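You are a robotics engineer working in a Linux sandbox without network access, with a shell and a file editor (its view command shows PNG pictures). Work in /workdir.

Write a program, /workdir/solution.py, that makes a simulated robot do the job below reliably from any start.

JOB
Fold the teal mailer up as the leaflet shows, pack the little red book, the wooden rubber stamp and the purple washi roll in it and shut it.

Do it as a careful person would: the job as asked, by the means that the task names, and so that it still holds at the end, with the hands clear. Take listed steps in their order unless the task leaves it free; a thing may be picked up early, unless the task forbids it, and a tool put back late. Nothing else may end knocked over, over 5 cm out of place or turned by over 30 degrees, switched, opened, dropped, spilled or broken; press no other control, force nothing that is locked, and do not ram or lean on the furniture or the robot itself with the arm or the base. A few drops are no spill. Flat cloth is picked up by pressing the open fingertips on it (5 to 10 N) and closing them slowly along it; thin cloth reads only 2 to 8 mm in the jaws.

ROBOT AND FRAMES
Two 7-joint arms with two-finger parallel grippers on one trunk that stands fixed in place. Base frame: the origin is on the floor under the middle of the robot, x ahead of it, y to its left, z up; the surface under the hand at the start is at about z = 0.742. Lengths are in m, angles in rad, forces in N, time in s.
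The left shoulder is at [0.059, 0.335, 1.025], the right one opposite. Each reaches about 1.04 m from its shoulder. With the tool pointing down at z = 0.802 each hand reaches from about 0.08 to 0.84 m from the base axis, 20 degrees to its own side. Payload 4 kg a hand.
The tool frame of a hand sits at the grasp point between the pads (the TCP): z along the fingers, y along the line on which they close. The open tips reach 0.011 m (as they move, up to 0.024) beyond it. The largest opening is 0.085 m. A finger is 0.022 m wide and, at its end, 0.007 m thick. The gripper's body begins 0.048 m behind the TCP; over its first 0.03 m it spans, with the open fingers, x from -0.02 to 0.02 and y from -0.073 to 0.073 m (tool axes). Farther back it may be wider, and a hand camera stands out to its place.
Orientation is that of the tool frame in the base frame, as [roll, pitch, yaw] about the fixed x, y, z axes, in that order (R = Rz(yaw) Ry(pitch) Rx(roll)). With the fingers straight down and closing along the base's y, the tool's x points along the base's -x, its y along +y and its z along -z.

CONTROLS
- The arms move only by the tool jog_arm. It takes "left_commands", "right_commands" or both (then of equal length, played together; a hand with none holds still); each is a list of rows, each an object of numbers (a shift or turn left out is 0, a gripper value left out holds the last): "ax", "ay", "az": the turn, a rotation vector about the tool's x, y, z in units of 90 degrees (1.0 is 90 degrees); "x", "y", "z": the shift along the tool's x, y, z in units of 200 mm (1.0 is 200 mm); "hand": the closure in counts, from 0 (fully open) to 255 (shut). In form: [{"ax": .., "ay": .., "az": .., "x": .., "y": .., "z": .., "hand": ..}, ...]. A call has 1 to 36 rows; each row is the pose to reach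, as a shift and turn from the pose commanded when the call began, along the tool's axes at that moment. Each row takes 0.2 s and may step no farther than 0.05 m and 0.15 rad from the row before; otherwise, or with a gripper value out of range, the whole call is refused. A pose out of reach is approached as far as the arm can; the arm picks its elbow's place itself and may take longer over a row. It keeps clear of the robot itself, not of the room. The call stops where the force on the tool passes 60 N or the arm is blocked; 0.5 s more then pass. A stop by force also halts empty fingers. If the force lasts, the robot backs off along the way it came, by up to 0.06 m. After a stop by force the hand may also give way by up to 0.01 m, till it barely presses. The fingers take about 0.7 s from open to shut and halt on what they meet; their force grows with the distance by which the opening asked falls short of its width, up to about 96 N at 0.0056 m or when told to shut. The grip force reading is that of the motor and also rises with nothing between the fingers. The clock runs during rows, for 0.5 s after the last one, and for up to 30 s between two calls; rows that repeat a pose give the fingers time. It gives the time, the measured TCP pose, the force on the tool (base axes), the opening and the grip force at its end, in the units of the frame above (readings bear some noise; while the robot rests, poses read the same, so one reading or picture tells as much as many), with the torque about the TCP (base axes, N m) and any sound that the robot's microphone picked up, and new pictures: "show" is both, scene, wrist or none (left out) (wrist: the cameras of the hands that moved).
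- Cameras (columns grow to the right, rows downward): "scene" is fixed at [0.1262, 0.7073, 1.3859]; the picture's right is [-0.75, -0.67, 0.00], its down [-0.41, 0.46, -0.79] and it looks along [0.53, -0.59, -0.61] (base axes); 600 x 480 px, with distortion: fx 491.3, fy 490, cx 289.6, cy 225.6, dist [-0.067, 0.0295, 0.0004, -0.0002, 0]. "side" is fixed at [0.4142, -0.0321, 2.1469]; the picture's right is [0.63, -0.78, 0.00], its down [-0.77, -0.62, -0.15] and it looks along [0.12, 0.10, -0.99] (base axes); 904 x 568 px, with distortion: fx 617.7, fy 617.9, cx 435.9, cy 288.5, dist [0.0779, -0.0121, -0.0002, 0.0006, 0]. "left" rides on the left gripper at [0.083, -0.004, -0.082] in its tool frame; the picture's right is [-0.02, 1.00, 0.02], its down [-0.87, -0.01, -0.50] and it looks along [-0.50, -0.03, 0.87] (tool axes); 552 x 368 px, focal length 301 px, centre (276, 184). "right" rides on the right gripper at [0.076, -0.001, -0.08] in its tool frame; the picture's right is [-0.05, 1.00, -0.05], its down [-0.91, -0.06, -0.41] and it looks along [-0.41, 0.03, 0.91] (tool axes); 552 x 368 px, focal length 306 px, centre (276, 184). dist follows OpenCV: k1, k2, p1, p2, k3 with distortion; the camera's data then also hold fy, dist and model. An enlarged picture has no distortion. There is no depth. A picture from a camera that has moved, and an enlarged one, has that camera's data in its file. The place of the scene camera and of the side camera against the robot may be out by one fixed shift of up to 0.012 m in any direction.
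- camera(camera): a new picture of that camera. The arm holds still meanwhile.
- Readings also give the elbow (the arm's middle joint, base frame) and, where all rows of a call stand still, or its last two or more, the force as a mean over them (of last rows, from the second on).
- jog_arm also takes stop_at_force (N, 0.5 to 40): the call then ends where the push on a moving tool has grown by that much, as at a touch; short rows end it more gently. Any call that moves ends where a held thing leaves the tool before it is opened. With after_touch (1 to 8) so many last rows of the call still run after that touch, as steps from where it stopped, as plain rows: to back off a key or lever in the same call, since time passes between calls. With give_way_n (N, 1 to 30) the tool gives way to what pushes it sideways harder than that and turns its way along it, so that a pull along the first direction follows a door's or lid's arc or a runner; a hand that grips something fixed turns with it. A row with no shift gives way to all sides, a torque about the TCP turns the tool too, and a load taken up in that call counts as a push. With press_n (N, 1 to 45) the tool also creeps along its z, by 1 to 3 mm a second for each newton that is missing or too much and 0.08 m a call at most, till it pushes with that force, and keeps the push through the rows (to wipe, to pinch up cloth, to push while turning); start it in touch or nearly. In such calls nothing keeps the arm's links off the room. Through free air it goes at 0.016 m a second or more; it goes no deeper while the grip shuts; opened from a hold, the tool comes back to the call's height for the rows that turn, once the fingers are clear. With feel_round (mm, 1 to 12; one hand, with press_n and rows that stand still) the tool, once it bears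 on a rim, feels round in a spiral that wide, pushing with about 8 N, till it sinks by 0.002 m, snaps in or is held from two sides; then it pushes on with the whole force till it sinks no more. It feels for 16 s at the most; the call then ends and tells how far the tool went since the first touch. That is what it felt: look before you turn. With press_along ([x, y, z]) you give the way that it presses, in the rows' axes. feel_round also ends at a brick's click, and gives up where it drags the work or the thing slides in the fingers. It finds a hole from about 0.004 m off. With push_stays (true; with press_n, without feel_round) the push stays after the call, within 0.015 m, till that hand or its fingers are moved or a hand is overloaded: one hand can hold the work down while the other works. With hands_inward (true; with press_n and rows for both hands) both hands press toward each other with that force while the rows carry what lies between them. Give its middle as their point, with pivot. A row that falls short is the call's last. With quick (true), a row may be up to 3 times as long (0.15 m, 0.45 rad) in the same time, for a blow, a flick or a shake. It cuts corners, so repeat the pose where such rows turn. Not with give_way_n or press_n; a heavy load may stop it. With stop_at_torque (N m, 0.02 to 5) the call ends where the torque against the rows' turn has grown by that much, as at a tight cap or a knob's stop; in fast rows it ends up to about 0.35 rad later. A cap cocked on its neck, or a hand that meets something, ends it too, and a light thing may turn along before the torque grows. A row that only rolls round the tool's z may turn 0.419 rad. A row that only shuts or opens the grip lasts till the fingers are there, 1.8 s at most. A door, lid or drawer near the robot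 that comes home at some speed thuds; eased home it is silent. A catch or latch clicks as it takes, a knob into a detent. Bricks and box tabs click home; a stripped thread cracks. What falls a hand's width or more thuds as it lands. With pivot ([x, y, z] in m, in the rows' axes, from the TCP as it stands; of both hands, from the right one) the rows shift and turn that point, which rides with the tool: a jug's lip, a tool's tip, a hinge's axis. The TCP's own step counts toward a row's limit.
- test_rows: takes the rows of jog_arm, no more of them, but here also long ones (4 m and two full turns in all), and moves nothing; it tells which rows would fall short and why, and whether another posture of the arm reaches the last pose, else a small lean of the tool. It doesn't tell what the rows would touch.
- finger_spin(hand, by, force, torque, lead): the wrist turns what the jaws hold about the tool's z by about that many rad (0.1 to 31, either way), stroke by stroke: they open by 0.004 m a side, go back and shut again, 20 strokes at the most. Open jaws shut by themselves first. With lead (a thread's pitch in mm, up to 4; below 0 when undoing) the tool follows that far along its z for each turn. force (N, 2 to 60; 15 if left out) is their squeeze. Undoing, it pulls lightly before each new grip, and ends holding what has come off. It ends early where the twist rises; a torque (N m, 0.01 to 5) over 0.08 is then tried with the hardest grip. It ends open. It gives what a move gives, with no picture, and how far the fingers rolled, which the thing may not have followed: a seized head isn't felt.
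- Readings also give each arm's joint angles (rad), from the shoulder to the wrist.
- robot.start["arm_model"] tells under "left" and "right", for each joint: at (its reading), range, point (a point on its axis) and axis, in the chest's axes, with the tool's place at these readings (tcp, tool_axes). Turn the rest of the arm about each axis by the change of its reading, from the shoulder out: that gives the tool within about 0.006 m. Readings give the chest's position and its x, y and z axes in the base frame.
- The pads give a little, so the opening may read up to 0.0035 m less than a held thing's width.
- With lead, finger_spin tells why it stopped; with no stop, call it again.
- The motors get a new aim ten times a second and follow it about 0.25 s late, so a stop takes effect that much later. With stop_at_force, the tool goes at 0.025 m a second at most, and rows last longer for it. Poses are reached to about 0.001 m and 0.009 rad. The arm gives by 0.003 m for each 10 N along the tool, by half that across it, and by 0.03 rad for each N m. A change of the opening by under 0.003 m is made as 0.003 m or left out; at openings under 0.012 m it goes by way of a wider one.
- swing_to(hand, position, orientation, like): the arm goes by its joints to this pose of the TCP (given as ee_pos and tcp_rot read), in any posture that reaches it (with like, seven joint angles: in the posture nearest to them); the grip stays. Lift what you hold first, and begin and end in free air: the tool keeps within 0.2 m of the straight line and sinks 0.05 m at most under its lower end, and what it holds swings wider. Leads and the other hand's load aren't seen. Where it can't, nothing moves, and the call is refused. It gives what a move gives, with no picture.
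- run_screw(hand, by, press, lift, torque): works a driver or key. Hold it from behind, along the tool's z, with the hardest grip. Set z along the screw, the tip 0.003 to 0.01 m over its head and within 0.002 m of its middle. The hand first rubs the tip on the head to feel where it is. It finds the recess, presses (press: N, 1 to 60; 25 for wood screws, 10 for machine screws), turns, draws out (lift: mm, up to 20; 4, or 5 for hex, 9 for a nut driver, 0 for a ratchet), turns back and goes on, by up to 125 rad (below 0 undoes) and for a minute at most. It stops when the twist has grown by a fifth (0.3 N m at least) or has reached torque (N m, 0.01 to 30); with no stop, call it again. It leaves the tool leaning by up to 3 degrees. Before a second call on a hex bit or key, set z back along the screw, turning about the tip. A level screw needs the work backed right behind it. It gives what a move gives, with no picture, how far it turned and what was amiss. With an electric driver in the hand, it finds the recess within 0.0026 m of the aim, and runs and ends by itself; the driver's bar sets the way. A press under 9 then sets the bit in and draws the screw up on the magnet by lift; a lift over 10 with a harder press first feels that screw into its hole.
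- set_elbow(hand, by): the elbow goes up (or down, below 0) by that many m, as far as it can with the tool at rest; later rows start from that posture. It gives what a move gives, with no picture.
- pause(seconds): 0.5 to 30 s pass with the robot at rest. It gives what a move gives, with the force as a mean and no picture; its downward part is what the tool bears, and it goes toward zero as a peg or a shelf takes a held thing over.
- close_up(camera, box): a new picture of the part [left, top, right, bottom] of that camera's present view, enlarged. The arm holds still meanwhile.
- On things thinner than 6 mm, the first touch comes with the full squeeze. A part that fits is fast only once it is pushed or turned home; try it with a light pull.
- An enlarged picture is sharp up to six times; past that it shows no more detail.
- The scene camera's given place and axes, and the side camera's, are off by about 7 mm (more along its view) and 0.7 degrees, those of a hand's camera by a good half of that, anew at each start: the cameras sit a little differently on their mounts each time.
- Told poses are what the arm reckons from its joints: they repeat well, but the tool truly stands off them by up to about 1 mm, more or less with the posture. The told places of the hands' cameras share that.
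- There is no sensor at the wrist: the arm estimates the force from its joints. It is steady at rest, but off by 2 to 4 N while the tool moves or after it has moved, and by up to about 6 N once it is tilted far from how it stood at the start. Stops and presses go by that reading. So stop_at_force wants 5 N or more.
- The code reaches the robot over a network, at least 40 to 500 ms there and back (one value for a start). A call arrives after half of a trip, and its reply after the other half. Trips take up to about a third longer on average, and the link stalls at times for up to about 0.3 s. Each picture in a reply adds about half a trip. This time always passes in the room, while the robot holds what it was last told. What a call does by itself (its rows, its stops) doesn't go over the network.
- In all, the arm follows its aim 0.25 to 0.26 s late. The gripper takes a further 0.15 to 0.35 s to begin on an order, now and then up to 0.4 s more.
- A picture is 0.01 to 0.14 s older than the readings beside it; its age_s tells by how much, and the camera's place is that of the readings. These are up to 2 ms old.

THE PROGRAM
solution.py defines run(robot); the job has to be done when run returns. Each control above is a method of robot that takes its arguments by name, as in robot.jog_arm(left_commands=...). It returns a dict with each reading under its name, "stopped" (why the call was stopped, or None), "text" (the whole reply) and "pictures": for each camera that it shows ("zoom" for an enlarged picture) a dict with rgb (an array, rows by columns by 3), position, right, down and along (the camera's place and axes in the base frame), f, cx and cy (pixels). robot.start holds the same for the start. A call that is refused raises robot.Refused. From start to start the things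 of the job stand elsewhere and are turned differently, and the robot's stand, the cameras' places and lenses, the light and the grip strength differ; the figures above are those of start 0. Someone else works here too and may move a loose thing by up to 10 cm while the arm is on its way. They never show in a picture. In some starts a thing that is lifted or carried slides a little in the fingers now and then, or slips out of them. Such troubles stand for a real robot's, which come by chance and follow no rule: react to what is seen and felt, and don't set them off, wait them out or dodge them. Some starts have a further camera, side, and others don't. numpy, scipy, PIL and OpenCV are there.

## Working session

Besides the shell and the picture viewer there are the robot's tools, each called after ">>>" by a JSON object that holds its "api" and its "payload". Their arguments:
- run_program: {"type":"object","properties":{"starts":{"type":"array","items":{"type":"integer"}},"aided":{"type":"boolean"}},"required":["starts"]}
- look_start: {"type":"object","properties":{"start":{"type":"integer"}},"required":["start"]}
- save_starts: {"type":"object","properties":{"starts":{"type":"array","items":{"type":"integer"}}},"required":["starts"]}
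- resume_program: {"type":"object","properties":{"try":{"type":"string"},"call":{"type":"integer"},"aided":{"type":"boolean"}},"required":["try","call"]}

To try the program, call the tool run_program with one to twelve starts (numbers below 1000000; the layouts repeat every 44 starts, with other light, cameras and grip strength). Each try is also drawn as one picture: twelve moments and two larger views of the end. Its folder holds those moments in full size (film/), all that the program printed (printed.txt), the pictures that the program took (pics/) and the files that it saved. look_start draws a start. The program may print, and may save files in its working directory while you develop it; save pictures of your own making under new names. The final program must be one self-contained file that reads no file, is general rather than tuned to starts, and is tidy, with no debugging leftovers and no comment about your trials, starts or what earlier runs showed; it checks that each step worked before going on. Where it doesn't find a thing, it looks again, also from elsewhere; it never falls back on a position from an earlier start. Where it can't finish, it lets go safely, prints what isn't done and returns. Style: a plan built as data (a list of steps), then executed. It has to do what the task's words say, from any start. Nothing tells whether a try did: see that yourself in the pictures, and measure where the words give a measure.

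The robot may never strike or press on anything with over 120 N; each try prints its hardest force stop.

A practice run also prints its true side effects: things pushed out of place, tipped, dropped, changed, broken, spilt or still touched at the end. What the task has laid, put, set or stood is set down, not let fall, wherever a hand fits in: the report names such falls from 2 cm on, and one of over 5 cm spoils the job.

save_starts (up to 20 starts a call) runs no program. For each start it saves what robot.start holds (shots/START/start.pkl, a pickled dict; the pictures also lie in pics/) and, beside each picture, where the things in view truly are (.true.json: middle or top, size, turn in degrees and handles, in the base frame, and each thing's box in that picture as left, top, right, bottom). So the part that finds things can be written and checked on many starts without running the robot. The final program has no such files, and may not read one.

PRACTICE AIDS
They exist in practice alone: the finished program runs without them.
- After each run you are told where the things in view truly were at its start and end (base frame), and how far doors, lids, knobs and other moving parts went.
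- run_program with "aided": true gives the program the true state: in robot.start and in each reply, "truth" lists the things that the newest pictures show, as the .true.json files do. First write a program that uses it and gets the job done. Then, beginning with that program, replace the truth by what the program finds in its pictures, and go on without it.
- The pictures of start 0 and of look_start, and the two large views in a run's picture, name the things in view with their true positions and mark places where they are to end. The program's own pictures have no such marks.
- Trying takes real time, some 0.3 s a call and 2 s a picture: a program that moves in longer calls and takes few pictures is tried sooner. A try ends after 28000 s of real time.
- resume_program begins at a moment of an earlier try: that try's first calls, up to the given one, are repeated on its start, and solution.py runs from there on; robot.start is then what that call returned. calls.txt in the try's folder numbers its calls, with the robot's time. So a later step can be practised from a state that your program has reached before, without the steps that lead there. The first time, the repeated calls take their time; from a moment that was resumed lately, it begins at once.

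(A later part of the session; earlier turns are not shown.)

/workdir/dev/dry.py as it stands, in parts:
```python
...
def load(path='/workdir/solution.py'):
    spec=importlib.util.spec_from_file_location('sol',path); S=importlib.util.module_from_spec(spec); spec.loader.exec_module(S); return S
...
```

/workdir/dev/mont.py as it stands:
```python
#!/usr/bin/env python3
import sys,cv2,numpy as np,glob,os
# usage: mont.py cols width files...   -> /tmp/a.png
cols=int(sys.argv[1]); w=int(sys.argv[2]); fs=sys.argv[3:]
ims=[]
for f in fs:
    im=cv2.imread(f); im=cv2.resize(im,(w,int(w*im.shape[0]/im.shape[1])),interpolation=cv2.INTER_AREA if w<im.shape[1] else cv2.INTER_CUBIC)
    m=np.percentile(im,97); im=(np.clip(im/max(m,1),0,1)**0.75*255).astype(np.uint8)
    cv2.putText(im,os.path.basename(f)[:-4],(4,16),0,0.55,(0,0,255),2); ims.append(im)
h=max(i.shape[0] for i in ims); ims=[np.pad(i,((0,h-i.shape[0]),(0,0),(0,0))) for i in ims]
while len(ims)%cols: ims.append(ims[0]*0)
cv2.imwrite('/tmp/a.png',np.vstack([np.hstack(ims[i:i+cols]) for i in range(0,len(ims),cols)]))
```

```bash
cd /workdir && cat src/a_core.py
```

```text
"""Fold a roll-end mailer, pack three things in it and shut it.

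Lengths are in mm and angles in degrees, except where the robot is spoken to. The work is laid out in
the mailer's frame: origin on the table under the middle of its floor, x to the lid, y to the left, z up.
"""
from collections import namedtuple

import cv2
import numpy as np
from scipy.optimize import least_squares
from scipy.spatial.transform import Rotation

X, Y, Z = np.eye(3)
SIDE = {"left": 1, "right": -1}
OTHER = {"left": "right", "right": "left"}


class Failed(Exception):
    """A step did not do what it should."""


def sin(angle):
    return np.sin(np.radians(angle))


def cos(angle):
    return np.cos(np.radians(angle))


def bearing(vector):
    return np.degrees(np.arctan2(vector[1], vector[0]))


def wrap(angle, period=360):
    return (angle + period / 2) % period - period / 2


def turn(axis, angle=1.0):
    """The rotation about an axis by its length times the angle."""
    return Rotation.from_rotvec(np.radians(np.asarray(axis, float) * angle)).as_matrix()


def spread(first, last, step):
    """Even steps from first to last, both included."""
    return np.linspace(first, last, int(np.ceil(abs(last - first) / step)) + 1)


# ---------------------------------------------------------------- the mailer

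CARD = 3.0
Panel = namedtuple("Panel", "parent hinge out outline")


def cut_blank():
    """The panels as they lie flat: parent, a point of the crease, the way out from it, the outline."""
    def panel(parent, hinge, out, outline, flip=(1, 1)):
        return Panel(parent, np.append(np.multiply(hinge, flip), CARD / 2),
                     np.append(np.multiply(out, flip), 0.0), np.multiply(outline, flip).astype(float))

    def mirrored(half, flip):
        return half + [tuple(np.multiply(corner, flip)) for corner in reversed(half)]

    ear = [(63, 95), (131, 95), (128, 126), (114.5, 149.5), (66.5, 149.5), (63, 146)]
    inner = [(56.3, 177.9), (53.2, 249.5), (43, 249.5), (41, 252.5), (23, 252.5), (21, 249.5)]
    wing = [(135, 87), (137, 100), (143, 113), (152, 125), (165, 138), (182, 151), (218, 151), (240, 87)]
    front = [(-59, 95), (-132, 95), (-132, 12), (-123.5, 8.5), (-120, 2)]
    flap = [(246.7, 83), (293, 83), (303, 80), (310, 73), (313, 63)]
    panels = {
        "floor": panel(None, (0, 0), (1, 0), mirrored([(-59, 98.2), (59, 98.2)], (1, -1))),
        "front": panel("floor", (-59, 0), (-1, 0), mirrored(front, (1, -1))),
        "back": panel("floor", (59, 0), (1, 0), mirrored([(59, 95), (132, 95)], (1, -1))),
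        "lid": panel("back", (132, 0), (1, 0), mirrored([(132, 87), (246.7, 87)], (1, -1))),
        "flap": panel("lid", (246.7, 0), (1, 0), mirrored(flap, (1, -1))),
    }
    for side, s in SIDE.items():
        panels[side + " front ear"] = panel("front", (59, 95), (0, 1), ear, (-1, s))
        panels[side + " back ear"] = panel("back", (59, 95), (0, 1), ear, (1, s))
        panels[side + " outer"] = panel("floor", (0, 98.2), (0, 1), mirrored([(60.5, 98.2), (60.5, 171.3)], (-1, 1)), (1, s))
        panels[side + " top"] = panel(side + " outer", (0, 171.3), (0, 1), mirrored([(56.3, 171.3), (56.3, 177.9)], (-1, 1)), (1, s))
        panels[side + " inner"] = panel(side + " top", (0, 177.9), (0, 1), mirrored(inner, (-1, 1)), (1, s))
        panels[side + " wing"] = panel("lid", (132, 87), (0, 1), wing, (1, s))
    return panels


PANELS = cut_blank()


class Mailer:
    """What is known of the mailer: where it is and how far each crease is bent."""

    def __init__(self, origin=(0, 0, 0), yaw=0.0):
        self.origin = np.array(origin, float)
        self.yaw = yaw
        self.bend = dict.fromkeys(PANELS, 0.0)

    @property
    def axes(self):
        return turn(Z, self.yaw)

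    def to_base(self, points):
        return np.asarray(points, float) @ self.axes.T + self.origin

    def from_base(self, points):
        return (np.asarray(points, float) - self.origin) @ self.axes

    def placements(self):
        """For each panel, the rotation and shift that take it from lying flat to where it is now."""
        placed = {}
        for name, panel in PANELS.items():
            rotation, shift = placed.get(panel.parent, (np.eye(3), np.zeros(3)))
            bent = rotation @ turn(np.cross(panel.out, Z), self.bend[name])
            placed[name] = bent, shift + (rotation - bent) @ panel.hinge
        return placed

    def crease(self, name, at=None):
        """A panel's crease as it stands now, abreast of the point of the flat blank that is given."""
        panel = PANELS[name]
        rotation, shift = self.placements()[panel.parent]
        point = panel.hinge if at is None else np.append(at, CARD / 2)
        point = point - panel.out * ((point - panel.hinge) @ panel.out)
        return Crease(rotation @ point + shift, rotation @ panel.out, rotation @ Z)


class Crease(namedtuple("Crease", "point out up")):
    """A point on a crease, the way its panel runs when unbent, and the way it bends from there."""

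    def along(self, angle):
        return self.out * cos(angle) + self.up * sin(angle)

    def ahead(self, angle):
        return self.along(angle + 90)

    def back_face(self, angle, radius):
        return self.point + radius * self.along(angle) - CARD / 2 * self.ahead(angle)

    def carry(self, point, angle):
        """Where a point gets to that turns about the crease by this angle."""
        return self.point + turn(np.cross(self.out, self.up), angle) @ (point - self.point)


# ---------------------------------------------------------------- the hands

OPEN = 85.0
TIP, BACKING, HALF_FINGER = 7.0, 12.0, 11.0
Pose = namedtuple("Pose", "tcp rotation width")


def stance(camera, lean=(0, 0)):
    """A hand pointing down with its camera at this bearing, then leaning so far toward x and y."""
    return turn([-lean[1], lean[0], 0]) @ turn(Z, camera) @ np.diag([1.0, -1.0, -1.0])


def stance_angles(hand, rotation):
    """The camera's bearing, within the wrist's range, and the lean of a hand."""
    up = -rotation[:, 2]
    lean = up[:2] / max(np.hypot(*up[:2]), 1e-9) * np.degrees(np.arccos(np.clip(up[2], -1, 1)))
    camera = bearing(turn([lean[1], -lean[0], 0]) @ rotation[:, 0])
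    middle = -45 * SIDE[hand]
    return np.array([middle + wrap(camera - middle), *lean])


def tip_reach(width):
    """How far the fingertips stand beyond the TCP at this opening."""
    return 11 + 57 * (np.sqrt(1 - (max(width, 0) / 114 - 0.0976) ** 2) - 0.7617)


def tips_at(point, rotation, width=0.0):
    """The pose that puts the middle between the fingertips at the point."""
    return Pose(np.asarray(point, float) - rotation[:, 2] * tip_reach(width), rotation, width)


def tips_of(pose):
    return pose.tcp + pose.rotation[:, 2] * tip_reach(pose.width)


def shut_tips_stand_out(rotation, direction):
    """How far the shut fingertips stand out from their middle in this direction."""
    x, y, z = rotation.T @ direction
    return max(HALF_FINGER * abs(x) + TIP * abs(y), 7 * abs(x) + BACKING * abs(y) - 9 * z)


class Hands:
    """Moves the hands through poses that are given in the mailer's frame."""

    def __init__(self, robot, mailer):
        self.robot, self.mailer = robot, mailer
        self.reading = robot.start
        self.aim = {}
        for hand in SIDE:
            self.aim[hand] = self.read_pose(hand)

    def read_pose(self, hand):
        return Pose(np.array(self.reading[hand + "_ee_pos"]) * 1000,
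                    Rotation.from_euler("xyz", self.reading[hand + "_tcp_rot"]).as_matrix(),
                    self.reading[hand + "_gripper_width"] * 1000)

    def take_aim_from_reading(self, hand):
        self.aim[hand] = self.read_pose(hand)._replace(width=self.aim[hand].width)

    def swing(self, hand, pose, like):
        goal = Pose(self.mailer.to_base(pose.tcp), self.mailer.axes @ pose.rotation, self.aim[hand].width)
        self.reading = self.robot.swing_to(hand=hand, position=(goal.tcp / 1000).tolist(), like=list(like),
                                           orientation=Rotation.from_matrix(goal.rotation).as_euler("xyz").tolist())
        self.aim[hand] = goal

    def in_mailer_frame(self, pose):
        return Pose(self.mailer.from_base(pose.tcp), self.mailer.axes.T @ pose.rotation, pose.width)

    def asked(self, hand):
        return self.in_mailer_frame(self.aim[hand])

    def tips(self, hand):
        return tips_of(self.in_mailer_frame(self.read_pose(hand)))

    def width(self, hand):
        return self.read_pose(hand).width

    def force(self, hand):
        return np.array(self.reading[hand + "_wrist_force"]) @ self.mailer.axes

    def shifted(self, hand, by=(0, 0, 0), width=None):
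        pose = self.asked(hand)
        return Pose(pose.tcp + by, pose.rotation, pose.width if width is None else width)

    def go(self, hand, *poses, **options):
        return self.go_together({hand: poses}, **options)

    def go_together(self, paths, step=40.0, rest=0, **options):
        """Follow a list of poses with each hand. Tells whether they got to the end without a touch."""
        rows = self.cut_into_rows(paths, step)
        rows += rows[-1:] * rest
        for first in range(0, len(rows), 36):
            chunk = rows[first:first + 36]
            commands = {hand + "_commands": [self.row(hand, poses[hand]) for poses in chunk] for hand in paths}
            self.reading = self.robot.jog_arm(**commands, **options)
            self.aim.update(chunk[-1])
            if self.reading["stopped"] or "approached as far as" in self.reading["text"]:
                for hand in paths:
                    self.take_aim_from_reading(hand)
                if self.reading["stopped"] and "stop_at_force" in options:
                    return False
                raise Failed("a move fell short: " + str(self.reading["stopped"] or "out of reach"))
        return True

    def cut_into_rows(self, paths, step):
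        rows, now = [], {hand: self.aim[hand] for hand in paths}
        for index in range(max(map(len, paths.values()))):
            legs, count = {}, 1
            for hand, poses in paths.items():
                pose = poses[min(index, len(poses) - 1)]
                goal = Pose(self.mailer.to_base(pose.tcp), self.mailer.axes @ pose.rotation, pose.width)
                start, end = (np.array([*p.tcp, *stance_angles(hand, p.rotation), p.width]) for p in (now[hand], goal))
                change = end - start
                count = max(count, np.linalg.norm(change[:3]) / step, np.linalg.norm(change[3:6]) / 8.0)
                legs[hand], now[hand] = (start, change), goal
            count = int(np.ceil(count - 1e-6))
            while True:
                cut = [{hand: Pose(v[:3], stance(v[3], v[4:6]), v[6]) for hand, (start, change) in legs.items()
                        for v in [start + change * k / count]} for k in range(count + 1)]
                if all(np.trace(a[hand].rotation.T @ b[hand].rotation) > 1 + 2 * np.cos(0.146)
                       for a, b in zip(cut, cut[1:]) for hand in legs):
                    break
                count += 1
            rows += cut[1:]
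        return rows

    def row(self, hand, pose):
        aim = self.aim[hand]
        shift = aim.rotation.T @ (pose.tcp - aim.tcp) / 200
        twist = Rotation.from_matrix(aim.rotation.T @ pose.rotation).as_rotvec() / (np.pi / 2)
        closure = np.clip(255 * (1 - pose.width / OPEN), 0, 255)
        return dict(zip(("x", "y", "z", "ax", "ay", "az", "hand"), map(float, (*shift, *twist, closure))))
```

```bash
cd /workdir && cat src/d_fold.py src/z_plan.py dev/harness.py dev/b2 dev/dry.py
```

```text
# ---------------------------------------------------------------- ways of handling card

def travel(job, height=130, **goals):
    """Up, across and down to a pose, with one hand or both."""
    paths = {}
    for hand, goal in goals.items():
        now = job.hands.asked(hand)
        paths[hand] = [pose._replace(tcp=pose.tcp + Z * max(0, height - tips_of(pose)[2])) for pose in (now, goal)] + [goal]
    job.hands.go_together(paths)


def over(spot, rotation, width, height):
    """The pose with the lowest edge of the fingertips at this height over a spot."""
    lowest = HALF_FINGER * abs(rotation[2, 0]) + (width / 2 + TIP) * abs(rotation[2, 1])
    return tips_at((*spot, height + lowest), rotation, width)


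def hold_down(job, hand, force=25):
    """Press the fingertips, which stand a little over the card, down on it."""
    hands = job.hands
    pose = hands.asked(hand)
    hands.go(hand, over(tips_of(pose)[:2], pose.rotation, pose.width, CARD - 0.4 * force), step=5)
    for _ in range(3):
        missing = force - hands.force(hand)[2]
        if missing < 4:
            return
        hands.go(hand, hands.shifted(hand, -Z * min(10, 0.6 * missing)), step=5)


def let_go(job, hand, height=15):
    hands = job.hands
    sunk = hands.tips(hand)[2] - tips_of(hands.asked(hand))[2]
    hands.go(hand, hands.shifted(hand, Z * (sunk + height)), step=12)


def pad_at(point, toward, rotation, width=OPEN):
    """The pose that puts the end of the pad which faces this way at the point."""
    across = rotation[:, 1] * np.sign(rotation[:, 1] @ toward)
    return tips_at(point + across * width / 2, rotation, width)


def beside_edge(edge, inward, rotation, gap, height):
    return pad_at(np.append(edge, height) - inward * gap, inward, rotation)


def take_edge(job, hand, name, edge, inward, push):
    """Press a pad against the edge of a flat panel. Gives the panel's crease and the point that the pad aims at."""
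    hands = job.hands
    rotation = hands.asked(hand).rotation
    hands.go(hand, beside_edge(edge, inward, rotation, 6, -0.8), beside_edge(edge, inward, rotation, 3, -0.8), step=5)
    free, depth = hands.force(hand), -3.0
    for _ in range(8):
        missing = push - (free - hands.force(hand)) @ inward
        if missing < 1:
            break
        depth += np.clip(0.9 * missing, 2, 7)
        hands.go(hand, beside_edge(edge, inward, rotation, -depth, -0.8), step=3)
    given = depth + (hands.tips(hand) - tips_of(hands.asked(hand))) @ inward
    crease = job.mailer.crease(name, edge)
    return crease._replace(point=crease.point + inward * given), np.append(edge, -0.5) + inward * depth


def against(crease, angle, radius, rotation):
    """The pose in which the shut fingertips bear on a panel's back."""
    ahead = crease.ahead(angle)
    return tips_at(crease.back_face(angle, radius) - ahead * shut_tips_stand_out(rotation, ahead), rotation)


# ---------------------------------------------------------------- the folds

FACING = 20


def square_up(job):
    """Push the flat blank by two corners till it faces the robot, within easy reach and clear of the tray."""
    hands, mailer = job.hands, job.mailer
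    x, y, z = mailer.origin
    goal = np.array([np.clip(x - 22, 410, 495), max(np.clip(y, 220, 260), job.tray_line + 360), z])
    for _ in range(3):
        start, yaw = mailer.origin.copy(), mailer.yaw
        if abs(FACING - yaw) < 3 and np.linalg.norm(goal - start) < 12:
            return
        stages = [Mailer(start + (goal - start) * part, yaw + (FACING - yaw) * part) for part in spread(0, 1, 0.1)]
        ready, paths = {}, {}
        for hand, s in SIDE.items():
            inward = X * np.sign(stages[5].from_base(stages[6].to_base((0, 158 * s, 0)))[0])
            rotation = stance(0, 20 * inward[:2])
            pushing = over((-72 * inward[0], 159 * s), rotation, 0, 0.3)
            ready[hand] = pushing._replace(tcp=pushing.tcp + (-6 * inward[0], 5 * s, 14.7))
            path = [ready[hand]._replace(tcp=ready[hand].tcp - 14.7 * Z)]
            path += [Pose(mailer.from_base(stage.to_base(pushing.tcp)), turn(Z, stage.yaw - yaw) @ rotation, 0) for stage in stages]
            paths[hand] = path + [path[-1]._replace(tcp=path[-1].tcp + 5 * (s * Y - inward) + up * Z) for up in (0, 50)]
        travel(job, 60, **ready)
        hands.go_together(paths, step=12)
        job.look()
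    raise Failed("the blank would not turn")


def lift_by_edge(job, hand, name, edge, inward, push, angle):
    """Raise a flat panel by its edge and let it sink back as far as it will."""
    hands = job.hands
    rotation = hands.asked(hand).rotation
    crease, contact = take_edge(job, hand, name, edge, inward, push)
    way = [(0, a) for a in spread(1, angle, 3)] + [(5, angle - 7), (15, angle - 17), (30, angle - 27)]
    hands.go(hand, *[pad_at(crease.carry(contact - inward * away, a), inward, rotation) for away, a in way], step=15)
    job.expect(name, angle - 5)
    job.look(name)


def raise_front(job):
    hands, mailer, edge = job.hands, job.mailer, (-132, -26)
    travel(job, 60, left=over((38, 10), stance(90, (0, 32)), 0, 10), right=beside_edge(edge, X, stance(-90, (-4, 0)), 8, 15))
    hold_down(job, "left", 30)
    job.look("front")
    lift_by_edge(job, "right", "front", edge, X, 9, 65)
    crease, start, leaning = mailer.crease("front", (0, -50)), mailer.bend["front"], stance(-90, (0, -15))

    def under_edge(angle, away=0, up=0):
        return tips_at(crease.back_face(angle, 73 - 6 * cos(angle)) - X * (BACKING + away) + Z * (up - 15), leaning)

    hands.go("right", under_edge(start, 18, 25), under_edge(start, 18), *[under_edge(a) for a in spread(start, 90, 6)],
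             *[against(crease, a, 57, leaning) for a in spread(100, 175, 6)])
    job.look("front")
    hands.go("right", *[against(crease, a, 57, leaning) for a in spread(165, 65, 10)])
    job.expect("front", 160)
    job.look("front")


def raise_back(job):
    edge, inward = (234.5, -103), np.array([-cos(19), sin(19), 0])
    let_go(job, "left")
    travel(job, 100, right=over((5, -25), stance(-90, (0, -15)), 20, 10), left=beside_edge(edge, inward, stance(71, -4 * inward[:2]), 8, 15))
    hold_down(job, "right")
    job.look("back")
    lift_by_edge(job, "left", "back", edge, inward, 7, 70)


def overfold_back(job):
    hands, mailer = job.hands, job.mailer
    edge, inward = (234.5, -103), np.array([-cos(19), sin(19), 0])
    let_go(job, "right")
    travel(job, 30, right=over((0, -167), stance(-90, (0, -20)), 60, 10))
    hold_down(job, "right")
    job.look("back")
    crease, start = mailer.crease("back", edge), mailer.bend["back"] + 0.6 * mailer.bend["lid"]

    def under_edge(angle, away=0):
        rotation = stance(71 + 19 * angle / 90, (np.interp(angle, (25, 60, 90), (-12, -5, 15)), 0))
        contact = crease.back_face(angle, 175.5 - 5 * cos(angle))
        return tips_at(contact + rotation @ (0, BACKING + away, 20), rotation)

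    def on_lid(angle, radius, y):
        return against(mailer.crease("back", (0, y)), angle, radius, stance(90, (np.interp(angle, (90, 105, 130, 160), (15, 20, 10, 0)), 0)))

    hands.go("left", under_edge(start, 20)._replace(tcp=under_edge(start, 20).tcp + 45 * Z), under_edge(start, 20), *[under_edge(a) for a in spread(start, 90, 5)],
             *[on_lid(a, 155, -103) for a in spread(95, 110, 5)], on_lid(120, 145, -70), on_lid(128, 120, -40), on_lid(128, 62, -20),
             *[on_lid(a, 62, -20) for a in spread(134, 162, 6)], step=20)
    job.look("back")
    hands.go("left", *[on_lid(a, 62, -20) for a in spread(150, 125, 10)], on_lid(125, 160, 0), *[on_lid(a, r, 0) for a, r in ((115, 165), (105, 165), (90, 165), (75, 165))], step=20)
    job.expect("back", 162)
    job.look("back")

# ---------------------------------------------------------------- the plan

class Job:
    def __init__(self, robot):
        self.robot = robot
        self.mailer = Mailer()
        self.hands = Hands(robot, self.mailer)

    def expect(self, name, furthest):
        self.mailer.bend[name] = 0.6 * (furthest - 15)


def survey(job):
    job.look()
    job.tray_line = np.mean([job.robot.T[n]["centre"][1] for n in ("little red book", "wooden rubber stamp", "purple washi roll") if n in job.robot.T]) * 1000


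Step = namedtuple("Step", "what action arguments", defaults=[()])

PLAN = [
    Step("find the blank", survey),
    Step("turn the blank to face the robot", square_up),
    Step("raise the front wall", raise_front),
    Step("raise the back wall", raise_back),
    Step("raise the back wall", overfold_back),
]

# ================= dev harness
import pickle, base64, inspect, traceback, time
np.set_printoptions(precision=1, suppress=True, linewidth=200)
LOG = None
def log(*a):
    if LOG: print(*a, file=LOG, flush=True)
    else: print(*a)
def short(n): return ''.join(w[0] for w in n.split()) if ' ' in n else n
TRUE = {'front':'front wall','back':'back wall','lid':'lid','flap':'tuck flap'}
for s_ in SIDE:
    TRUE.update({s_+' front ear':s_+' front ear',s_+' back ear':s_+' back ear',s_+' outer':s_+' outer wall',s_+' top':s_+' wall top',s_+' inner':s_+' inner wall',s_+' wing':s_+' lid wing'})
def fmt(v,p=1): return '('+' '.join(f'{x:.{p}f}' for x in v)+')'
class Spy:
    def __init__(s, robot, calls=0):
        s.robot=robot; s.calls=calls; s.start=robot.start; s.Refused=robot.Refused; s.job=None; s.T={}; s.note(robot.start)
    def note(s,r):
        for t in r.get('truth') or []: s.T[t['name'].replace('teal mailer ','')]=t
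    def __getattr__(s,name):
        def call(**kw):
            r=getattr(s.robot,name)(**kw); s.calls+=1
            if name not in ('camera','close_up'): s.T={}
            s.note(r)
            if 'left_ee_pos' in r and s.job:
                H=s.job.hands; old=H.reading; H.reading=r; out=[]
                who=[f for f in inspect.stack(0)[1:6] if f.function not in ('go','go_together','call','send','swing')][0]
                for h in SIDE:
                    if h+'_commands' in kw or kw.get('hand')==h:
                        e=''
                        if h+'_commands' in kw:
                            c=kw[h+'_commands'][-1]; a=H.aim[h]; p=a.tcp+a.rotation@np.array([c['x'],c['y'],c['z']])*200
                            e=' e'+fmt((H.read_pose(h).tcp-p)@s.job.mailer.axes)
                        out.append(f"{h[0].upper()}{fmt(H.tips(h))}{e} F{fmt(H.force(h),0)} w{H.width(h):.1f}")
                    elif np.linalg.norm(H.force(h))>7: out.append(f"{h[0]}F{fmt(H.force(h),0)}")
                H.reading=old
                log(f"{s.calls} {r['clock']:.0f}s {who.function}",*out)
                for l in r['text'].split('\n'):
                    if not l.startswith(('clock','left_','right_','chest')) and 'joints allow' not in l: log('   !',l[:200].split('; the commanded')[0])
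            return r
        return call
def true_pose(T,m):
    ref={'back wall':(59,0),'front wall':(-59,0),'left outer wall':(0,98.2),'right outer wall':(0,-98.2)}
    pairs=[(v,np.array(T[n]['pivot'][:2])*1000) for n,v in ref.items() if n in T]
    if 'teal mailer' not in T: return None
    c=np.array(T['teal mailer']['centre'][:2])*1000; y=T['teal mailer']['yaw']+90; pairs.append(((0,0),c))
    def res(p): return np.r_[np.concatenate([p[:2]+turn(Z,p[2])[:2,:2]@v-w for v,w in pairs]),wrap(p[2]-y)]
    return least_squares(res,[*c,wrap(y)]).x
def pixel(pic,P):
    d=np.asarray(P,float)/1000-np.array(pic['position']); z=d@np.array(pic['along'])
    return np.array([pic['cx']+pic['f']*(d@np.array(pic['right']))/z,pic['cy']+pic['f']*(d@np.array(pic['down']))/z]),z
def snap(job,cam='scene',at=(20,0,70),half=190):
    pic=job.fixed[cam]; (u,v),d=pixel(pic,job.mailer.to_base(at)); r=half/1000*pic['f']/d; H,W=pic['shape']
    job.robot.close_up(camera=cam,box=[int(max(0,u-r*W/H)),int(max(0,v-r)),int(min(W,u+r*W/H)),int(min(H,v+r))])
class TruthJob(Job):
    def look(job,*names,at=(20,0,70),half=190):
        R=job.robot; m=job.mailer; first=not m.origin.any()
        if not first:
            snap(job,at=at,half=half)
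            for h in SIDE: R.camera(camera=h)
        T=R.T; p=true_pose(T,m)
        if first: m.origin[2]=(sum(T['teal mailer']['foot_top_z'])+T['teal mailer']['centre'][2])/3*1000-1.5
        d=m.from_base([*p[:2],0])[:2]; dy=p[2]-m.yaw; m.origin[:2]=p[:2]; m.yaw=p[2]
        for n,t in TRUE.items():
            if t in T: m.bend[n]=T[t]['now']
        log(f"{R.calls}   LOOK moved{fmt([*d,dy])} z{T['teal mailer']['centre'][2]*1000-m.origin[2]-1.5:.0f} tilt {T['teal mailer']['tilt']}",' '.join(f"{short(n)}={m.bend[n]:.0f}{'' if t in T else '?'}" for n,t in TRUE.items() if abs(m.bend[n])>1.5))
        pickle.dump(dict(T=T,origin=m.origin,yaw=m.yaw,bend=m.bend,names=names,poses={h:tuple(job.hands.read_pose(h)) for h in SIDE}),open(f'look_{R.calls:03d}.pkl','wb'))
class DryJob(Job):
    def look(job,*a,**k): pass
DRY_SKIP=('survey','square_up')
def dump_state(job):
    H=job.hands
    return dict(calls=job.robot.calls,mailer=job.mailer.__dict__,aim={h:tuple(p) for h,p in H.aim.items()},reading={k:v for k,v in H.reading.items() if k not in('pictures','truth')},
        extra={k:v for k,v in job.__dict__.items() if k not in ('robot','mailer','hands','eyes')})
def run(robot):
    global LOG
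    LOG=open('log.txt','w'); st=pickle.loads(base64.b64decode(DEV_STATE)) if DEV_STATE else None
    spy=Spy(robot,st['calls'] if st else 0)
    if st: spy.start={**st['reading'],'pictures':{}}
    job=TruthJob(spy); spy.job=job
    if st:
        job.mailer.__dict__.update(st['mailer']); job.hands.aim={h:Pose(*p) for h,p in st['aim'].items()}; job.__dict__.update(st['extra'])
    else: job.fixed={c:{**{k:v for k,v in p.items() if k!='rgb'},'shape':p['rgb'].shape[:2]} for c,p in robot.start['pictures'].items()}
    try:
        for i in range(DEV_FIRST,len(PLAN)+1):
            pickle.dump(dump_state(job),open(f'state_{i:02d}.pkl','wb'))
            if i>DEV_LAST or i==len(PLAN): break
            log(f'== {i} {PLAN[i].what}'); PLAN[i].action(job,*PLAN[i].arguments)
    except Exception: log(traceback.format_exc()[-900:]); print('EXC')
#!/usr/bin/env python3
# dev/b2 [last] | dev/b2 RUN first [last]
import sys,glob,base64,pickle,py_compile,os
os.chdir('/workdir'); a=sys.argv[1:]; state=''; first=0; last=99
if len(a)==1: last=int(a[0])
if len(a)>=2:
    d=glob.glob(f'runs/{int(a[0]):03d}_*')[0]; first=int(a[1]); last=int(a[2]) if len(a)>2 else 99
    raw=open(glob.glob(f'{d}/**/state_{first:02d}.pkl',recursive=True)[0],'rb').read(); state=base64.b64encode(raw).decode()
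    print('resume',os.path.basename(d),'call',pickle.loads(raw)['calls'])
s='\n'.join(open(f).read().rstrip('\n')+'\n' for f in sorted(glob.glob('src/*.py')))
open('solution.py','w').write(s+f'\nDEV_STATE={state!r}\nDEV_FIRST={first}\nDEV_LAST={last}\n'+open('dev/harness.py').read()); py_compile.compile('solution.py',doraise=True)
"""offline reach / clearance check: python3 dev/dry.py [x y yaw] ; uses solution.py's make_job/PLAN"""
import sys, pickle, numpy as np, importlib.util
from scipy.spatial.transform import Rotation as Rot
np.set_printoptions(precision=2,suppress=True,linewidth=170)
def load(path='/workdir/solution.py'):
    spec=importlib.util.spec_from_file_location('sol',path); S=importlib.util.module_from_spec(spec); spec.loader.exec_module(S); return S
S=load()
def rod(a,t):
    K=np.array([[0,-a[2],a[1]],[a[2],0,-a[0]],[-a[1],a[0],0]]); return np.eye(3)+np.sin(t)*K+(1-np.cos(t))*K@K
class Arm:
    def __init__(s,m,chest):
        s.at=np.array(m['at']); s.lim=np.array(m['range']); s.P=(np.array(m['point'])+chest)*1000; s.A=np.array(m['axis']); s.A/=np.linalg.norm(s.A,axis=1)[:,None]
        s.t=(np.array(m['tcp'])+chest)*1000; s.R=np.array(m['tool_axes']).T; s.q=s.at.copy()
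    def fk(s,q):
        R=np.eye(3); t=np.zeros(3); P=[];A=[]
        for i in range(7):
            P.append(R@s.P[i]+t); A.append(R@s.A[i]); Q=rod(s.A[i],q[i]-s.at[i]); t=t+R@(s.P[i]-Q@s.P[i]); R=R@Q
        return R@s.t+t,R@s.R,np.array(P),np.array(A)
    def ik(s,p,R,sd):
        q=s.q
        for it in range(14):
            t,Q,P,A=s.fk(q); e=np.r_[(p-t)/300,Rot.from_matrix(R@Q.T).as_rotvec()]
            J=np.r_[np.cross(A,t-P).T/300,A.T]
            Ji=J.T@np.linalg.inv(J@J.T+2e-3*np.eye(6))
            g=np.zeros(7)
            if it<8:
                g[:3]=np.cross(A[:3],P[3]-P[:3])@np.array([0,0.3*sd,1])/400*0.05
                g+=0.3*(np.clip(s.lim[:,0]+0.2-q,0,9)-np.clip(q-s.lim[:,1]+0.2,0,9))*[1,1,1,0,1,1,1]
            d=Ji@e+(np.eye(7)-Ji@J)@g; q=np.clip(q+d*min(1,0.15/max(abs(d).max(),1e-9)),s.lim[:,0],s.lim[:,1]); q[3]=max(q[3],0.2)
        s.q=q; t,Q,s.pts,A=s.fk(q)
        return np.linalg.norm(p-t),np.minimum(q-s.lim[:,0],s.lim[:,1]-q)
def parts(w):
    w=max(w,0); e=S.tip_reach(w); h=w/2; out={}
    def box(n,x,y,z): out[n]=(np.array([np.mean(x),np.mean(y),np.mean(z)]),np.eye(3),np.abs([np.ptp(x),np.ptp(y),np.ptp(z)])/2)
    def bar(n,a,b,hx,ht):
        a=np.array([0,*a]);b=np.array([0,*b]); d=(b-a)/np.linalg.norm(b-a); out[n]=((a+b)/2,np.column_stack([[1,0,0],np.cross(d,[1,0,0]),d]),np.array([hx,ht,np.linalg.norm(b-a)/2+3]))
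    for s in (1,-1):
        box(f'pad{s}',(-11,11),(s*h,s*(h+7)),(e-37.5,e)); box(f'backing{s}',(-7,7),(s*(h+7),s*(h+12)),(e-40,e-9))
        box(f'knuckle{s}',(-14,14),(s*(h+3),s*(h+31)),(e-50,e-38))
        f=w/85; bar(f'link{s}',(s*(h+26),e-43),(s*(55+13*np.sin(f*1.7)),-58-25*f),15,6); bar(f'inner{s}',(s*(h+8),e-44),(s*12.7,-76),19,5)
    box('palm',(-15,15),(-30,30),(-90,-50)); box('block',(-52,-30),(-16,16),(-118,-77)); box('camera',(66,100),(-16,16),(-108,-72)); box('module',(38,86),(-45,45),(-156,-128))
    return out
G=np.array([[a,b,c] for a in (-1,-.5,0,.5,1) for b in (-1,-.5,0,.5,1) for c in (-1,-.66,-.33,0,.33,.66,1) if max(abs(a),abs(b),abs(c))==1])
def cloud(p,R,w):
    out={n:(c+(G*hs)@Q.T)@R.T+p for n,(c,Q,hs) in parts(w).items()}
    a=np.linspace(0,6.28,20); out['body']=np.array([[40*np.cos(t),40*np.sin(t),z] for t in a for z in np.arange(-95,-350,-15)])@R.T+p
    return out
def sdf(pts,p,R,w):
    q=(pts-p)@R; best=(1e9,'')
    for n,(c,Q,hs) in parts(w).items():
        d=np.abs((q-c)@Q)-hs; v=(np.linalg.norm(np.maximum(d,0),axis=1)+np.minimum(d.max(1),0)).min(); best=min(best,(v,n))
    d=np.c_[np.hypot(q[:,0],q[:,1])-41,np.abs(q[:,2]+225)-130]; v=(np.linalg.norm(np.maximum(d,0),axis=1)+np.minimum(d.max(1),0)).min()
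    return min(best,(v,'body'))
import cv2
PP={}
for n,pn in S.PANELS.items():
    o=pn.outline; g=np.array([[a,b] for a in np.arange(o[:,0].min(),o[:,0].max(),5) for b in np.arange(o[:,1].min(),o[:,1].max(),5) if cv2.pointPolygonTest(o.astype(np.float32),(a,b),False)>=0])
    e=np.vstack([np.linspace(a,b,int(np.linalg.norm(a-b)/4)+2) for a,b in zip(o,np.roll(o,1,0))]); g=np.vstack([g,e]); PP[n]=np.c_[g,np.full(len(g),1.5)]
class Fake:
    class Refused(Exception): pass
    def __init__(s,start=0):
        s.start=pickle.load(open(f'/workdir/shots/{start}/start.pkl','rb')); s.t=0; s.job=None
        s.arm={h:Arm(s.start['arm_model'][h],np.array(s.start['chest position'])) for h in S.SIDE}
        s.pose={h:[np.array(s.start[h+'_ee_pos'])*1000,Rot.from_euler('xyz',s.start[h+'_tcp_rot']).as_matrix(),85] for h in S.SIDE}
        s.cmd={h:list(v) for h,v in s.pose.items()}; s.anchor={h:None for h in S.SIDE}
    def place(s,h,p,R,w):
        s.cmd[h]=[p,R,w]; z0=s.job.mailer.origin[2]; low=p[2]+R[2,2]*S.tip_reach(w)-11*abs(R[2,0])-(w/2+7)*abs(R[2,1])-z0; q=p.copy()
        if low<-3: q[2]+=3-low
        elif low<-1.15:
            q[2]-=low
            if s.anchor[h] is None: s.anchor[h]=p.copy()
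            d=(p-s.anchor[h])*[1,1,0]; n=np.linalg.norm(d)
            if n>6: q-=d/n*(n-6)*0.8
        else: s.anchor[h]=None
        s.pose[h]=[q,R,w]
    def reply(s):
        r={'stopped':None,'text':'','clock':round(s.t,1),'pictures':{}}
        for h,(p,R,w) in s.pose.items():
            r.update({h+'_ee_pos':p/1000,h+'_tcp_rot':Rot.from_matrix(R).as_euler('xyz'),h+'_gripper_width':w/1000,h+'_gripper_force':0,h+'_wrist_force':(p-s.cmd[h][0])*[1.7,1.7,1.3],h+'_wrist_torque':[0,0,0],h+'_joint angles':s.arm[h].q})
        return r
    def pause(s,seconds): s.t+=seconds; return s.reply()
    def jog_arm(s,left_commands=None,right_commands=None,**kw):
        C={h:c for h,c in (('left',left_commands),('right',right_commands)) if c}; base={h:list(s.cmd[h]) for h in C}; M=s.job.mailer
        hh=(1e9,''); tab=(1e9,''); lim=(9,''); short=0; hit={}; pl=M.placements(); pts={n:M.to_base(PP[n]@pl[n][0].T+pl[n][1]) for n in PP}; N=len(next(iter(C.values()))); j6=9; aa=999
        for i in range(N):
            for h,c in C.items():
                r=c[i]; p0,R0,_=base[h]; p=p0+R0@np.array([r['x'],r['y'],r['z']])*200; R=R0@Rot.from_rotvec(np.array([r['ax'],r['ay'],r['az']])*np.pi/2).as_matrix()
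                assert np.linalg.norm(p-s.cmd[h][0])<50.01 and Rot.from_matrix(R.T@s.cmd[h][1]).magnitude()<0.1501
                s.place(h,p,R,85*(1-r['hand']/255))
                e,m=s.arm[h].ik(p,R,S.SIDE[h]); short=max(short,e); lim=min(lim,(round(float(m.min()),2),f'{h[0]}j{m.argmin()+1}')); j6=min(j6,abs(s.arm[h].q[5]))
            sk={}
            for h,a in s.arm.items():
                t,Q,P,_=a.fk(a.q); sk[h]=(np.vstack([np.linspace(P[1],P[3],12),np.linspace(P[3],P[5],16)]),np.linspace(P[5],t-Q[:,2]*150,8))
            aa=min(aa,*(np.linalg.norm(sk[h][0][:,None]-np.vstack(sk[S.OTHER[h]])[None],axis=2).min()-110 for h in sk))
            for h in C:
                cl=cloud(*s.pose[h])
                for n,c in cl.items():
                    if not n.startswith(('pad','back')): tab=min(tab,(round(c[:,2].min()-M.origin[2]),n))
                allp=np.vstack(list(cl.values())); v,n2=sdf(allp,*s.pose[S.OTHER[h]])
                if v<hh[0]: hh=(round(v),min((sdf(c,*s.pose[S.OTHER[h]])[0],n) for n,c in cl.items())[1]+'/'+n2 if v<30 else '')
                for n,c in pts.items():
                    v,n2=sdf(c,*s.pose[h])
                    if v<6 and (n not in hit or v<hit[n][0]): hit[n]=(round(v-1.5),n2,i)
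        s.t+=N*0.2+0.9
        msg=f"  t={s.t:5.1f} {'+'.join(h[0] for h in C)} n={N:2d}"
        if hh[0]<30: msg+=f' HANDS {hh}'
        if aa<40: msg+=f' HANDS-ARMS {aa:.0f}'
        if tab[0]<15: msg+=f' TABLE {tab}'
        if lim[0]<0.2 or short>1: msg+=f' LIMIT {lim} short {short:.0f}'
        if j6<0.15: msg+=f' j6={j6:.2f}'
        if hit: msg+=' '+' '.join(f'{n}:{v[0]}({v[1]}@{v[2]})' for n,v in hit.items())
        if len(msg)>20: print(msg)
        return s.reply()
if __name__=='__main__':
    a=[float(v) for v in sys.argv[1:]]; x,y,yaw=(a+[480,200,0][len(a):])[:3]; first,last=(int(a[3]),int(a[4])) if len(a)>3 else (0,99)
    f=Fake(); job=S.DryJob(f); f.job=job; job.mailer.origin=np.array([x,y,742.]); job.mailer.yaw=yaw
    import io,contextlib
    for i,st in enumerate(S.PLAN):
        if i>last: break
        if st.action.__name__ in S.DRY_SKIP: continue
        with contextlib.redirect_stdout(io.StringIO() if i<first else sys.stdout):
            print(i,st.what); st.action(job,*st.arguments)
    print('time',f.t)
```

View /workdir/start0/pics/000_scene.png

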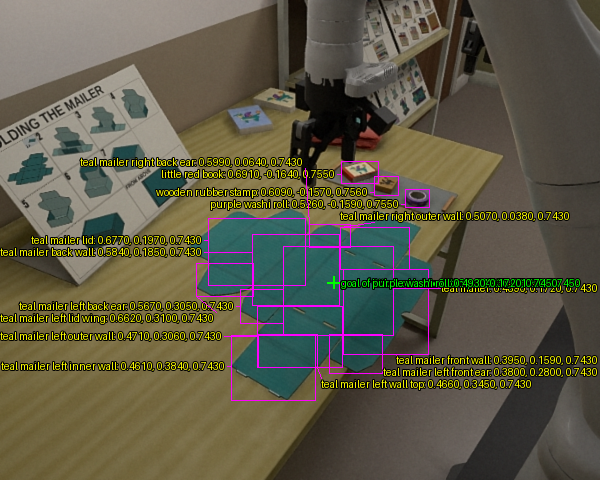

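```bash
cd /workdir && ls runs && cat runs/021*/log.txt | tail -40; cat dev/l dev/last dev/d4; ls runs/021*/ runs/021*/pics; ls start0/pics; ls pics | head
```

```text
002_start10
003_start16
004_start16
005_start16
006_start16
007_start16
008_start16
009_start16
010_start16
011_start16
012_start16
013_start16
014_start16
015_start16
016_start16
017_start16
018_start16
019_start16
020_start16
021_start16
== 2 raise the front wall
6 17s travel L(37.3 10.3 15.4) e(-0.6 0.2 -0.4) F(-0 0 -0) w0.0 R(-97.5 -25.3 17.9) e(0.1 0.7 -0.1) F(-0 -0 0) w85.1
7 19s hold_down L(37.7 10.7 7.6) e(-0.3 0.8 10.8) F(-5 4 24) w0.0
8 20s hold_down L(37.8 10.7 7.7) e(-0.3 0.8 14.4) F(-7 5 30) w0.0
11   LOOK moved(0.2 0.0 0.1) z0 tilt 0 
12 23s take_edge lF(-6 5 30) R(-93.6 -25.9 3.6) e(-1.0 0.1 1.4) F(-2 0 3) w85.1
13 25s take_edge lF(-6 5 30) R(-88.9 -25.4 3.2) e(-3.2 0.7 1.0) F(-6 -1 4) w85.1
14 26s take_edge lF(-2 4 30) R(-86.0 -25.7 3.1) e(-4.8 0.4 0.7) F(-9 -2 4) w85.5
15 28s take_edge lF(-1 3 30) R(-85.9 -25.7 3.0) e(-6.7 0.4 0.6) F(-11 -3 4) w85.5
16 35s lift_by_edge lF(-2 3 30) R(-89.6 -25.3 62.4) e(0.3 0.8 0.3) F(1 -0 -0) w85.1
19   LOOK moved(3.9 -0.3 0.5) z0 tilt 0 front=26
20 43s raise_front lF(-1 3 30) R(-1.8 -48.8 11.7) e(0.8 1.2 0.3) F(-1 -1 -1) w0.0
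23   LOOK moved(0.0 0.0 0.0) z0 tilt 0 front=20
24 48s raise_front lF(-1 3 29) R(-98.7 -49.3 46.4) e(-0.4 0.7 0.3) F(2 -0 1) w0.0
27   LOOK moved(0.0 0.0 0.0) z0 tilt 0 front=20
== 3 raise the back wall
28 52s let_go L(33.7 10.4 22.9) e(-0.2 0.4 0.1) F(-1 -0 -2) w0.0
29 56s travel L(201.6 -90.7 17.6) e(-0.3 1.0 -0.2) F(0 0 1) w84.7 R(5.3 -24.5 12.9) e(0.2 0.6 0.0) F(1 -1 -1) w20.5
30 58s hold_down R(6.4 -24.0 5.5) e(1.2 0.9 9.6) F(-2 -2 11) w20.5
31 59s hold_down R(7.4 -23.7 5.3) e(2.2 1.3 17.6) F(-6 -4 21) w20.9
34   LOOK moved(0.7 1.4 0.2) z0 tilt 0 front=20
35 64s take_edge L(197.4 -89.4 2.8) e(0.1 0.6 0.6) F(0 0 4) w85.1 rF(-6 -4 22)
36 65s take_edge L(194.2 -88.2 2.5) e(2.8 -0.2 0.3) F(6 -2 2) w85.1 rF(-6 -4 22)
37 70s lift_by_edge L(114.5 -87.7 150.8) e(-52.6 10.1 10.5) F(5 -1 2) w85.1 rF(-6 -4 21)
   ! left hand out of reach, approached as far as the arm can: row 21 (row 21: the arm would meet the other arm; short by 0.01 m and 0.0 rad)
t}'); PLAN[i].action(job,*PLAN[i].arguments)
                                   ~~~~~~~~~~~~~~^^^^^^^^^^^^^^^^^^^^^^^^
  File "solution.py", line 409, in raise_back
    lift_by_edge(job, "left", "back", edge, inward, 7, 70)
    ~~~~~~~~~~~~^^^^^^^^^^^^^^^^^^^^^^^^^^^^^^^^^^^^^^^^^^
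  File "solution.py", line 379, in lift_by_edge
    hands.go(hand, *[pad_at(crease.carry(contact - inward * away, a), inward, rotation) for away, a in way], step=15)
    ~~~~~~~~^^^^^^^^^^^^^^^^^^^^^^^^^^^^^^^^^^^^^^^^^^^^^^^^^^^^^^^^^^^^^^^^^^^^^^^^^^^^^^^^^^^^^^^^^^^^^^^^^^^^^^^^^
  File "solution.py", line 226, in go
    return self.go_together({hand: poses}, **options)
           ~~~~~~~~~~~~~~~~^^^^^^^^^^^^^^^^^^^^^^^^^^
  File "solution.py", line 242, in go_together
    raise Failed("a move fell short: " + str(self.reading["stopped"] or "out of reach"))
<run_path>.Failed: a move fell short: out of reach

#!/bin/bash
# show log of newest (or numbered) run
cd /workdir/runs; if [ -n "$1" ]; then d=$(ls -d $(printf %03d $1)_*); else d=$(ls | tail -1); fi; echo $d; cut -c1-200 $d/log.txt
#!/bin/bash
# dev/last N [cols w] : montage of the last N pictures of the newest run
cd /workdir; d=runs/$(ls runs | tail -1); dev/mont.py ${2:-3} ${3:-520} $(ls $d/pics/*${4}.png | tail -n $1)
#!/bin/bash
cd /workdir; for p in "410 210 20" "410 320 17" "505 215 18" "470 310 20"; do (python3 dev/dry.py $p $@ 2>&1 | grep -E "LIMIT|HANDS|TABLE|j6=|Error" | sed -E 's/ [a-z ]+:-?[0-9]+\([^)]*\)//g' > "/tmp/d_$p.txt") & done; wait; for p in "410 210 20" "410 320 17" "505 215 18" "470 310 20"; do echo "-- $p"; cat "/tmp/d_$p.txt"; done
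runs/021_start16/:
calls.txt
film
film.png
log.txt
look_000.pkl
look_005.pkl
look_011.pkl
look_019.pkl
look_023.pkl
look_027.pkl
look_034.pkl
pics
printed.txt
solution.py
state_00.pkl
state_01.pkl
state_02.pkl
state_03.pkl

runs/021_start16/pics:
000_left.json
000_left.png
000_right.json
000_right.png
000_scene.json
000_scene.png
000_side.json
000_side.png
004_zoom.json
004_zoom.png
006_left.json
006_left.png
007_right.json
007_right.png
012_zoom.json
012_zoom.png
013_left.json
013_left.png
014_right.json
014_right.png
022_zoom.json
022_zoom.png
023_left.json
023_left.png
024_right.json
024_right.png
027_zoom.json
027_zoom.png
028_left.json
028_left.png
029_right.json
029_right.png
032_zoom.json
032_zoom.png
033_left.json
033_left.png
034_right.json
034_right.png
040_zoom.json
040_zoom.png
041_left.json
041_left.png
042_right.json
042_right.png
000_left.json
000_left.png
000_right.json
000_right.png
000_scene.json
000_scene.png
000_side.json
000_side.png
```

```bash
cd /workdir && dev/mont.py 3 520 runs/021_start16/pics/0{12,22,32}_zoom.png runs/021_start16/pics/040_zoom.png runs/021_start16/pics/023_left.png runs/021_start16/pics/024_right.png; python3 - <<'E'
import pickle
s=pickle.load(open('/workdir/runs/021_start16/look_019.pkl','rb'))
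for k,v in s['T'].items(): print(k,{a:b for a,b in v.items() if a not in('name',)})
E
```

```text
teal mailer {'centre': [0.48, 0.22, 0.745], 'size': [0.196, 0.118, 0.003], 'yaw': -70.0, 'tilt': 0, 'foot_top_z': [0.743, 0.747]}
little red book {'centre': [0.649, -0.167, 0.757], 'size': [0.074, 0.054, 0.016], 'yaw': -172.0, 'tilt': 0, 'foot_top_z': [0.749, 0.765]}
inside {'top': [0.484, 0.222, 0.746], 'size': [0.152, 0.091], 'yaw': -70.0}
wooden rubber stamp {'centre': [0.567, -0.193, 0.758], 'size': [0.048, 0.042, 0.017], 'yaw': 50.0, 'tilt': 0, 'foot_top_z': [0.749, 0.766]}
purple washi roll {'centre': [0.487, -0.179, 0.758], 'size': [0.047, 0.047, 0.017], 'yaw': -75.0, 'tilt': 0, 'foot_top_z': [0.749, 0.766]}
front wall {'centre': [0.394, 0.189, 0.761], 'moves': 'turns', 'axis': [-0.34, 0.94, 0.0], 'pivot': [0.425, 0.2, 0.745], 'now': 25.8, 'shut_open': [90.0, 0.0]}
back wall {'centre': [0.57, 0.253, 0.745], 'moves': 'turns', 'axis': [0.34, -0.94, 0.0], 'pivot': [0.536, 0.24, 0.745], 'now': 0.0, 'shut_open': [90.0, 0.0]}
right front ear {'centre': [0.436, 0.075, 0.76], 'handles': [[0.446, 0.057, 0.759]], 'moves': 'turns', 'axis': [-0.85, -0.3, 0.43], 'pivot': [0.425, 0.1, 0.761], 'now': 0.0, 'shut_open': [90.0, 0.0]}
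left back ear {'centre': [0.528, 0.366, 0.745], 'handles': [[0.517, 0.384, 0.745]], 'moves': 'turns', 'axis': [0.94, 0.34, 0.0], 'pivot': [0.539, 0.342, 0.745], 'now': 0.0, 'shut_open': [90.0, 0.0]}
left outer wall {'centre': [0.435, 0.347, 0.745], 'moves': 'turns', 'axis': [0.94, 0.34, 0.0], 'pivot': [0.447, 0.313, 0.745], 'now': 0.0, 'shut_open': [90.0, 0.0]}
lid {'centre': [0.659, 0.284, 0.745], 'moves': 'turns', 'axis': [0.34, -0.94, 0.0], 'pivot': [0.604, 0.265, 0.745], 'now': -0.0, 'shut_open': [90.0, 0.0]}
left front ear {'centre': [0.354, 0.304, 0.76], 'handles': [[0.35, 0.325, 0.759]], 'moves': 'turns', 'axis': [0.85, 0.3, -0.43], 'pivot': [0.361, 0.278, 0.761], 'now': 0.0, 'shut_open': [90.0, 0.0]}
right back ear {'centre': [0.61, 0.138, 0.745], 'handles': [[0.613, 0.117, 0.745]], 'moves': 'turns', 'axis': [-0.94, -0.34, 0.0], 'pivot': [0.603, 0.163, 0.745], 'now': 0.0, 'shut_open': [90.0, 0.0]}
left wall top {'centre': [0.421, 0.385, 0.745], 'moves': 'turns', 'axis': [0.94, 0.34, 0.0], 'pivot': [0.422, 0.382, 0.745], 'now': 0.0, 'shut_open': [90.0, 0.0]}
right outer wall {'centre': [0.526, 0.093, 0.745], 'moves': 'turns', 'axis': [-0.94, -0.34, 0.0], 'pivot': [0.513, 0.128, 0.745], 'now': 0.0, 'shut_open': [90.0, 0.0]}
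left lid wing {'centre': [0.62, 0.392, 0.745], 'handles': [[0.621, 0.423, 0.745]], 'moves': 'turns', 'axis': [0.94, 0.34, 0.0], 'pivot': [0.628, 0.366, 0.745], 'now': 0.0, 'shut_open': [90.0, 0.0]}
```

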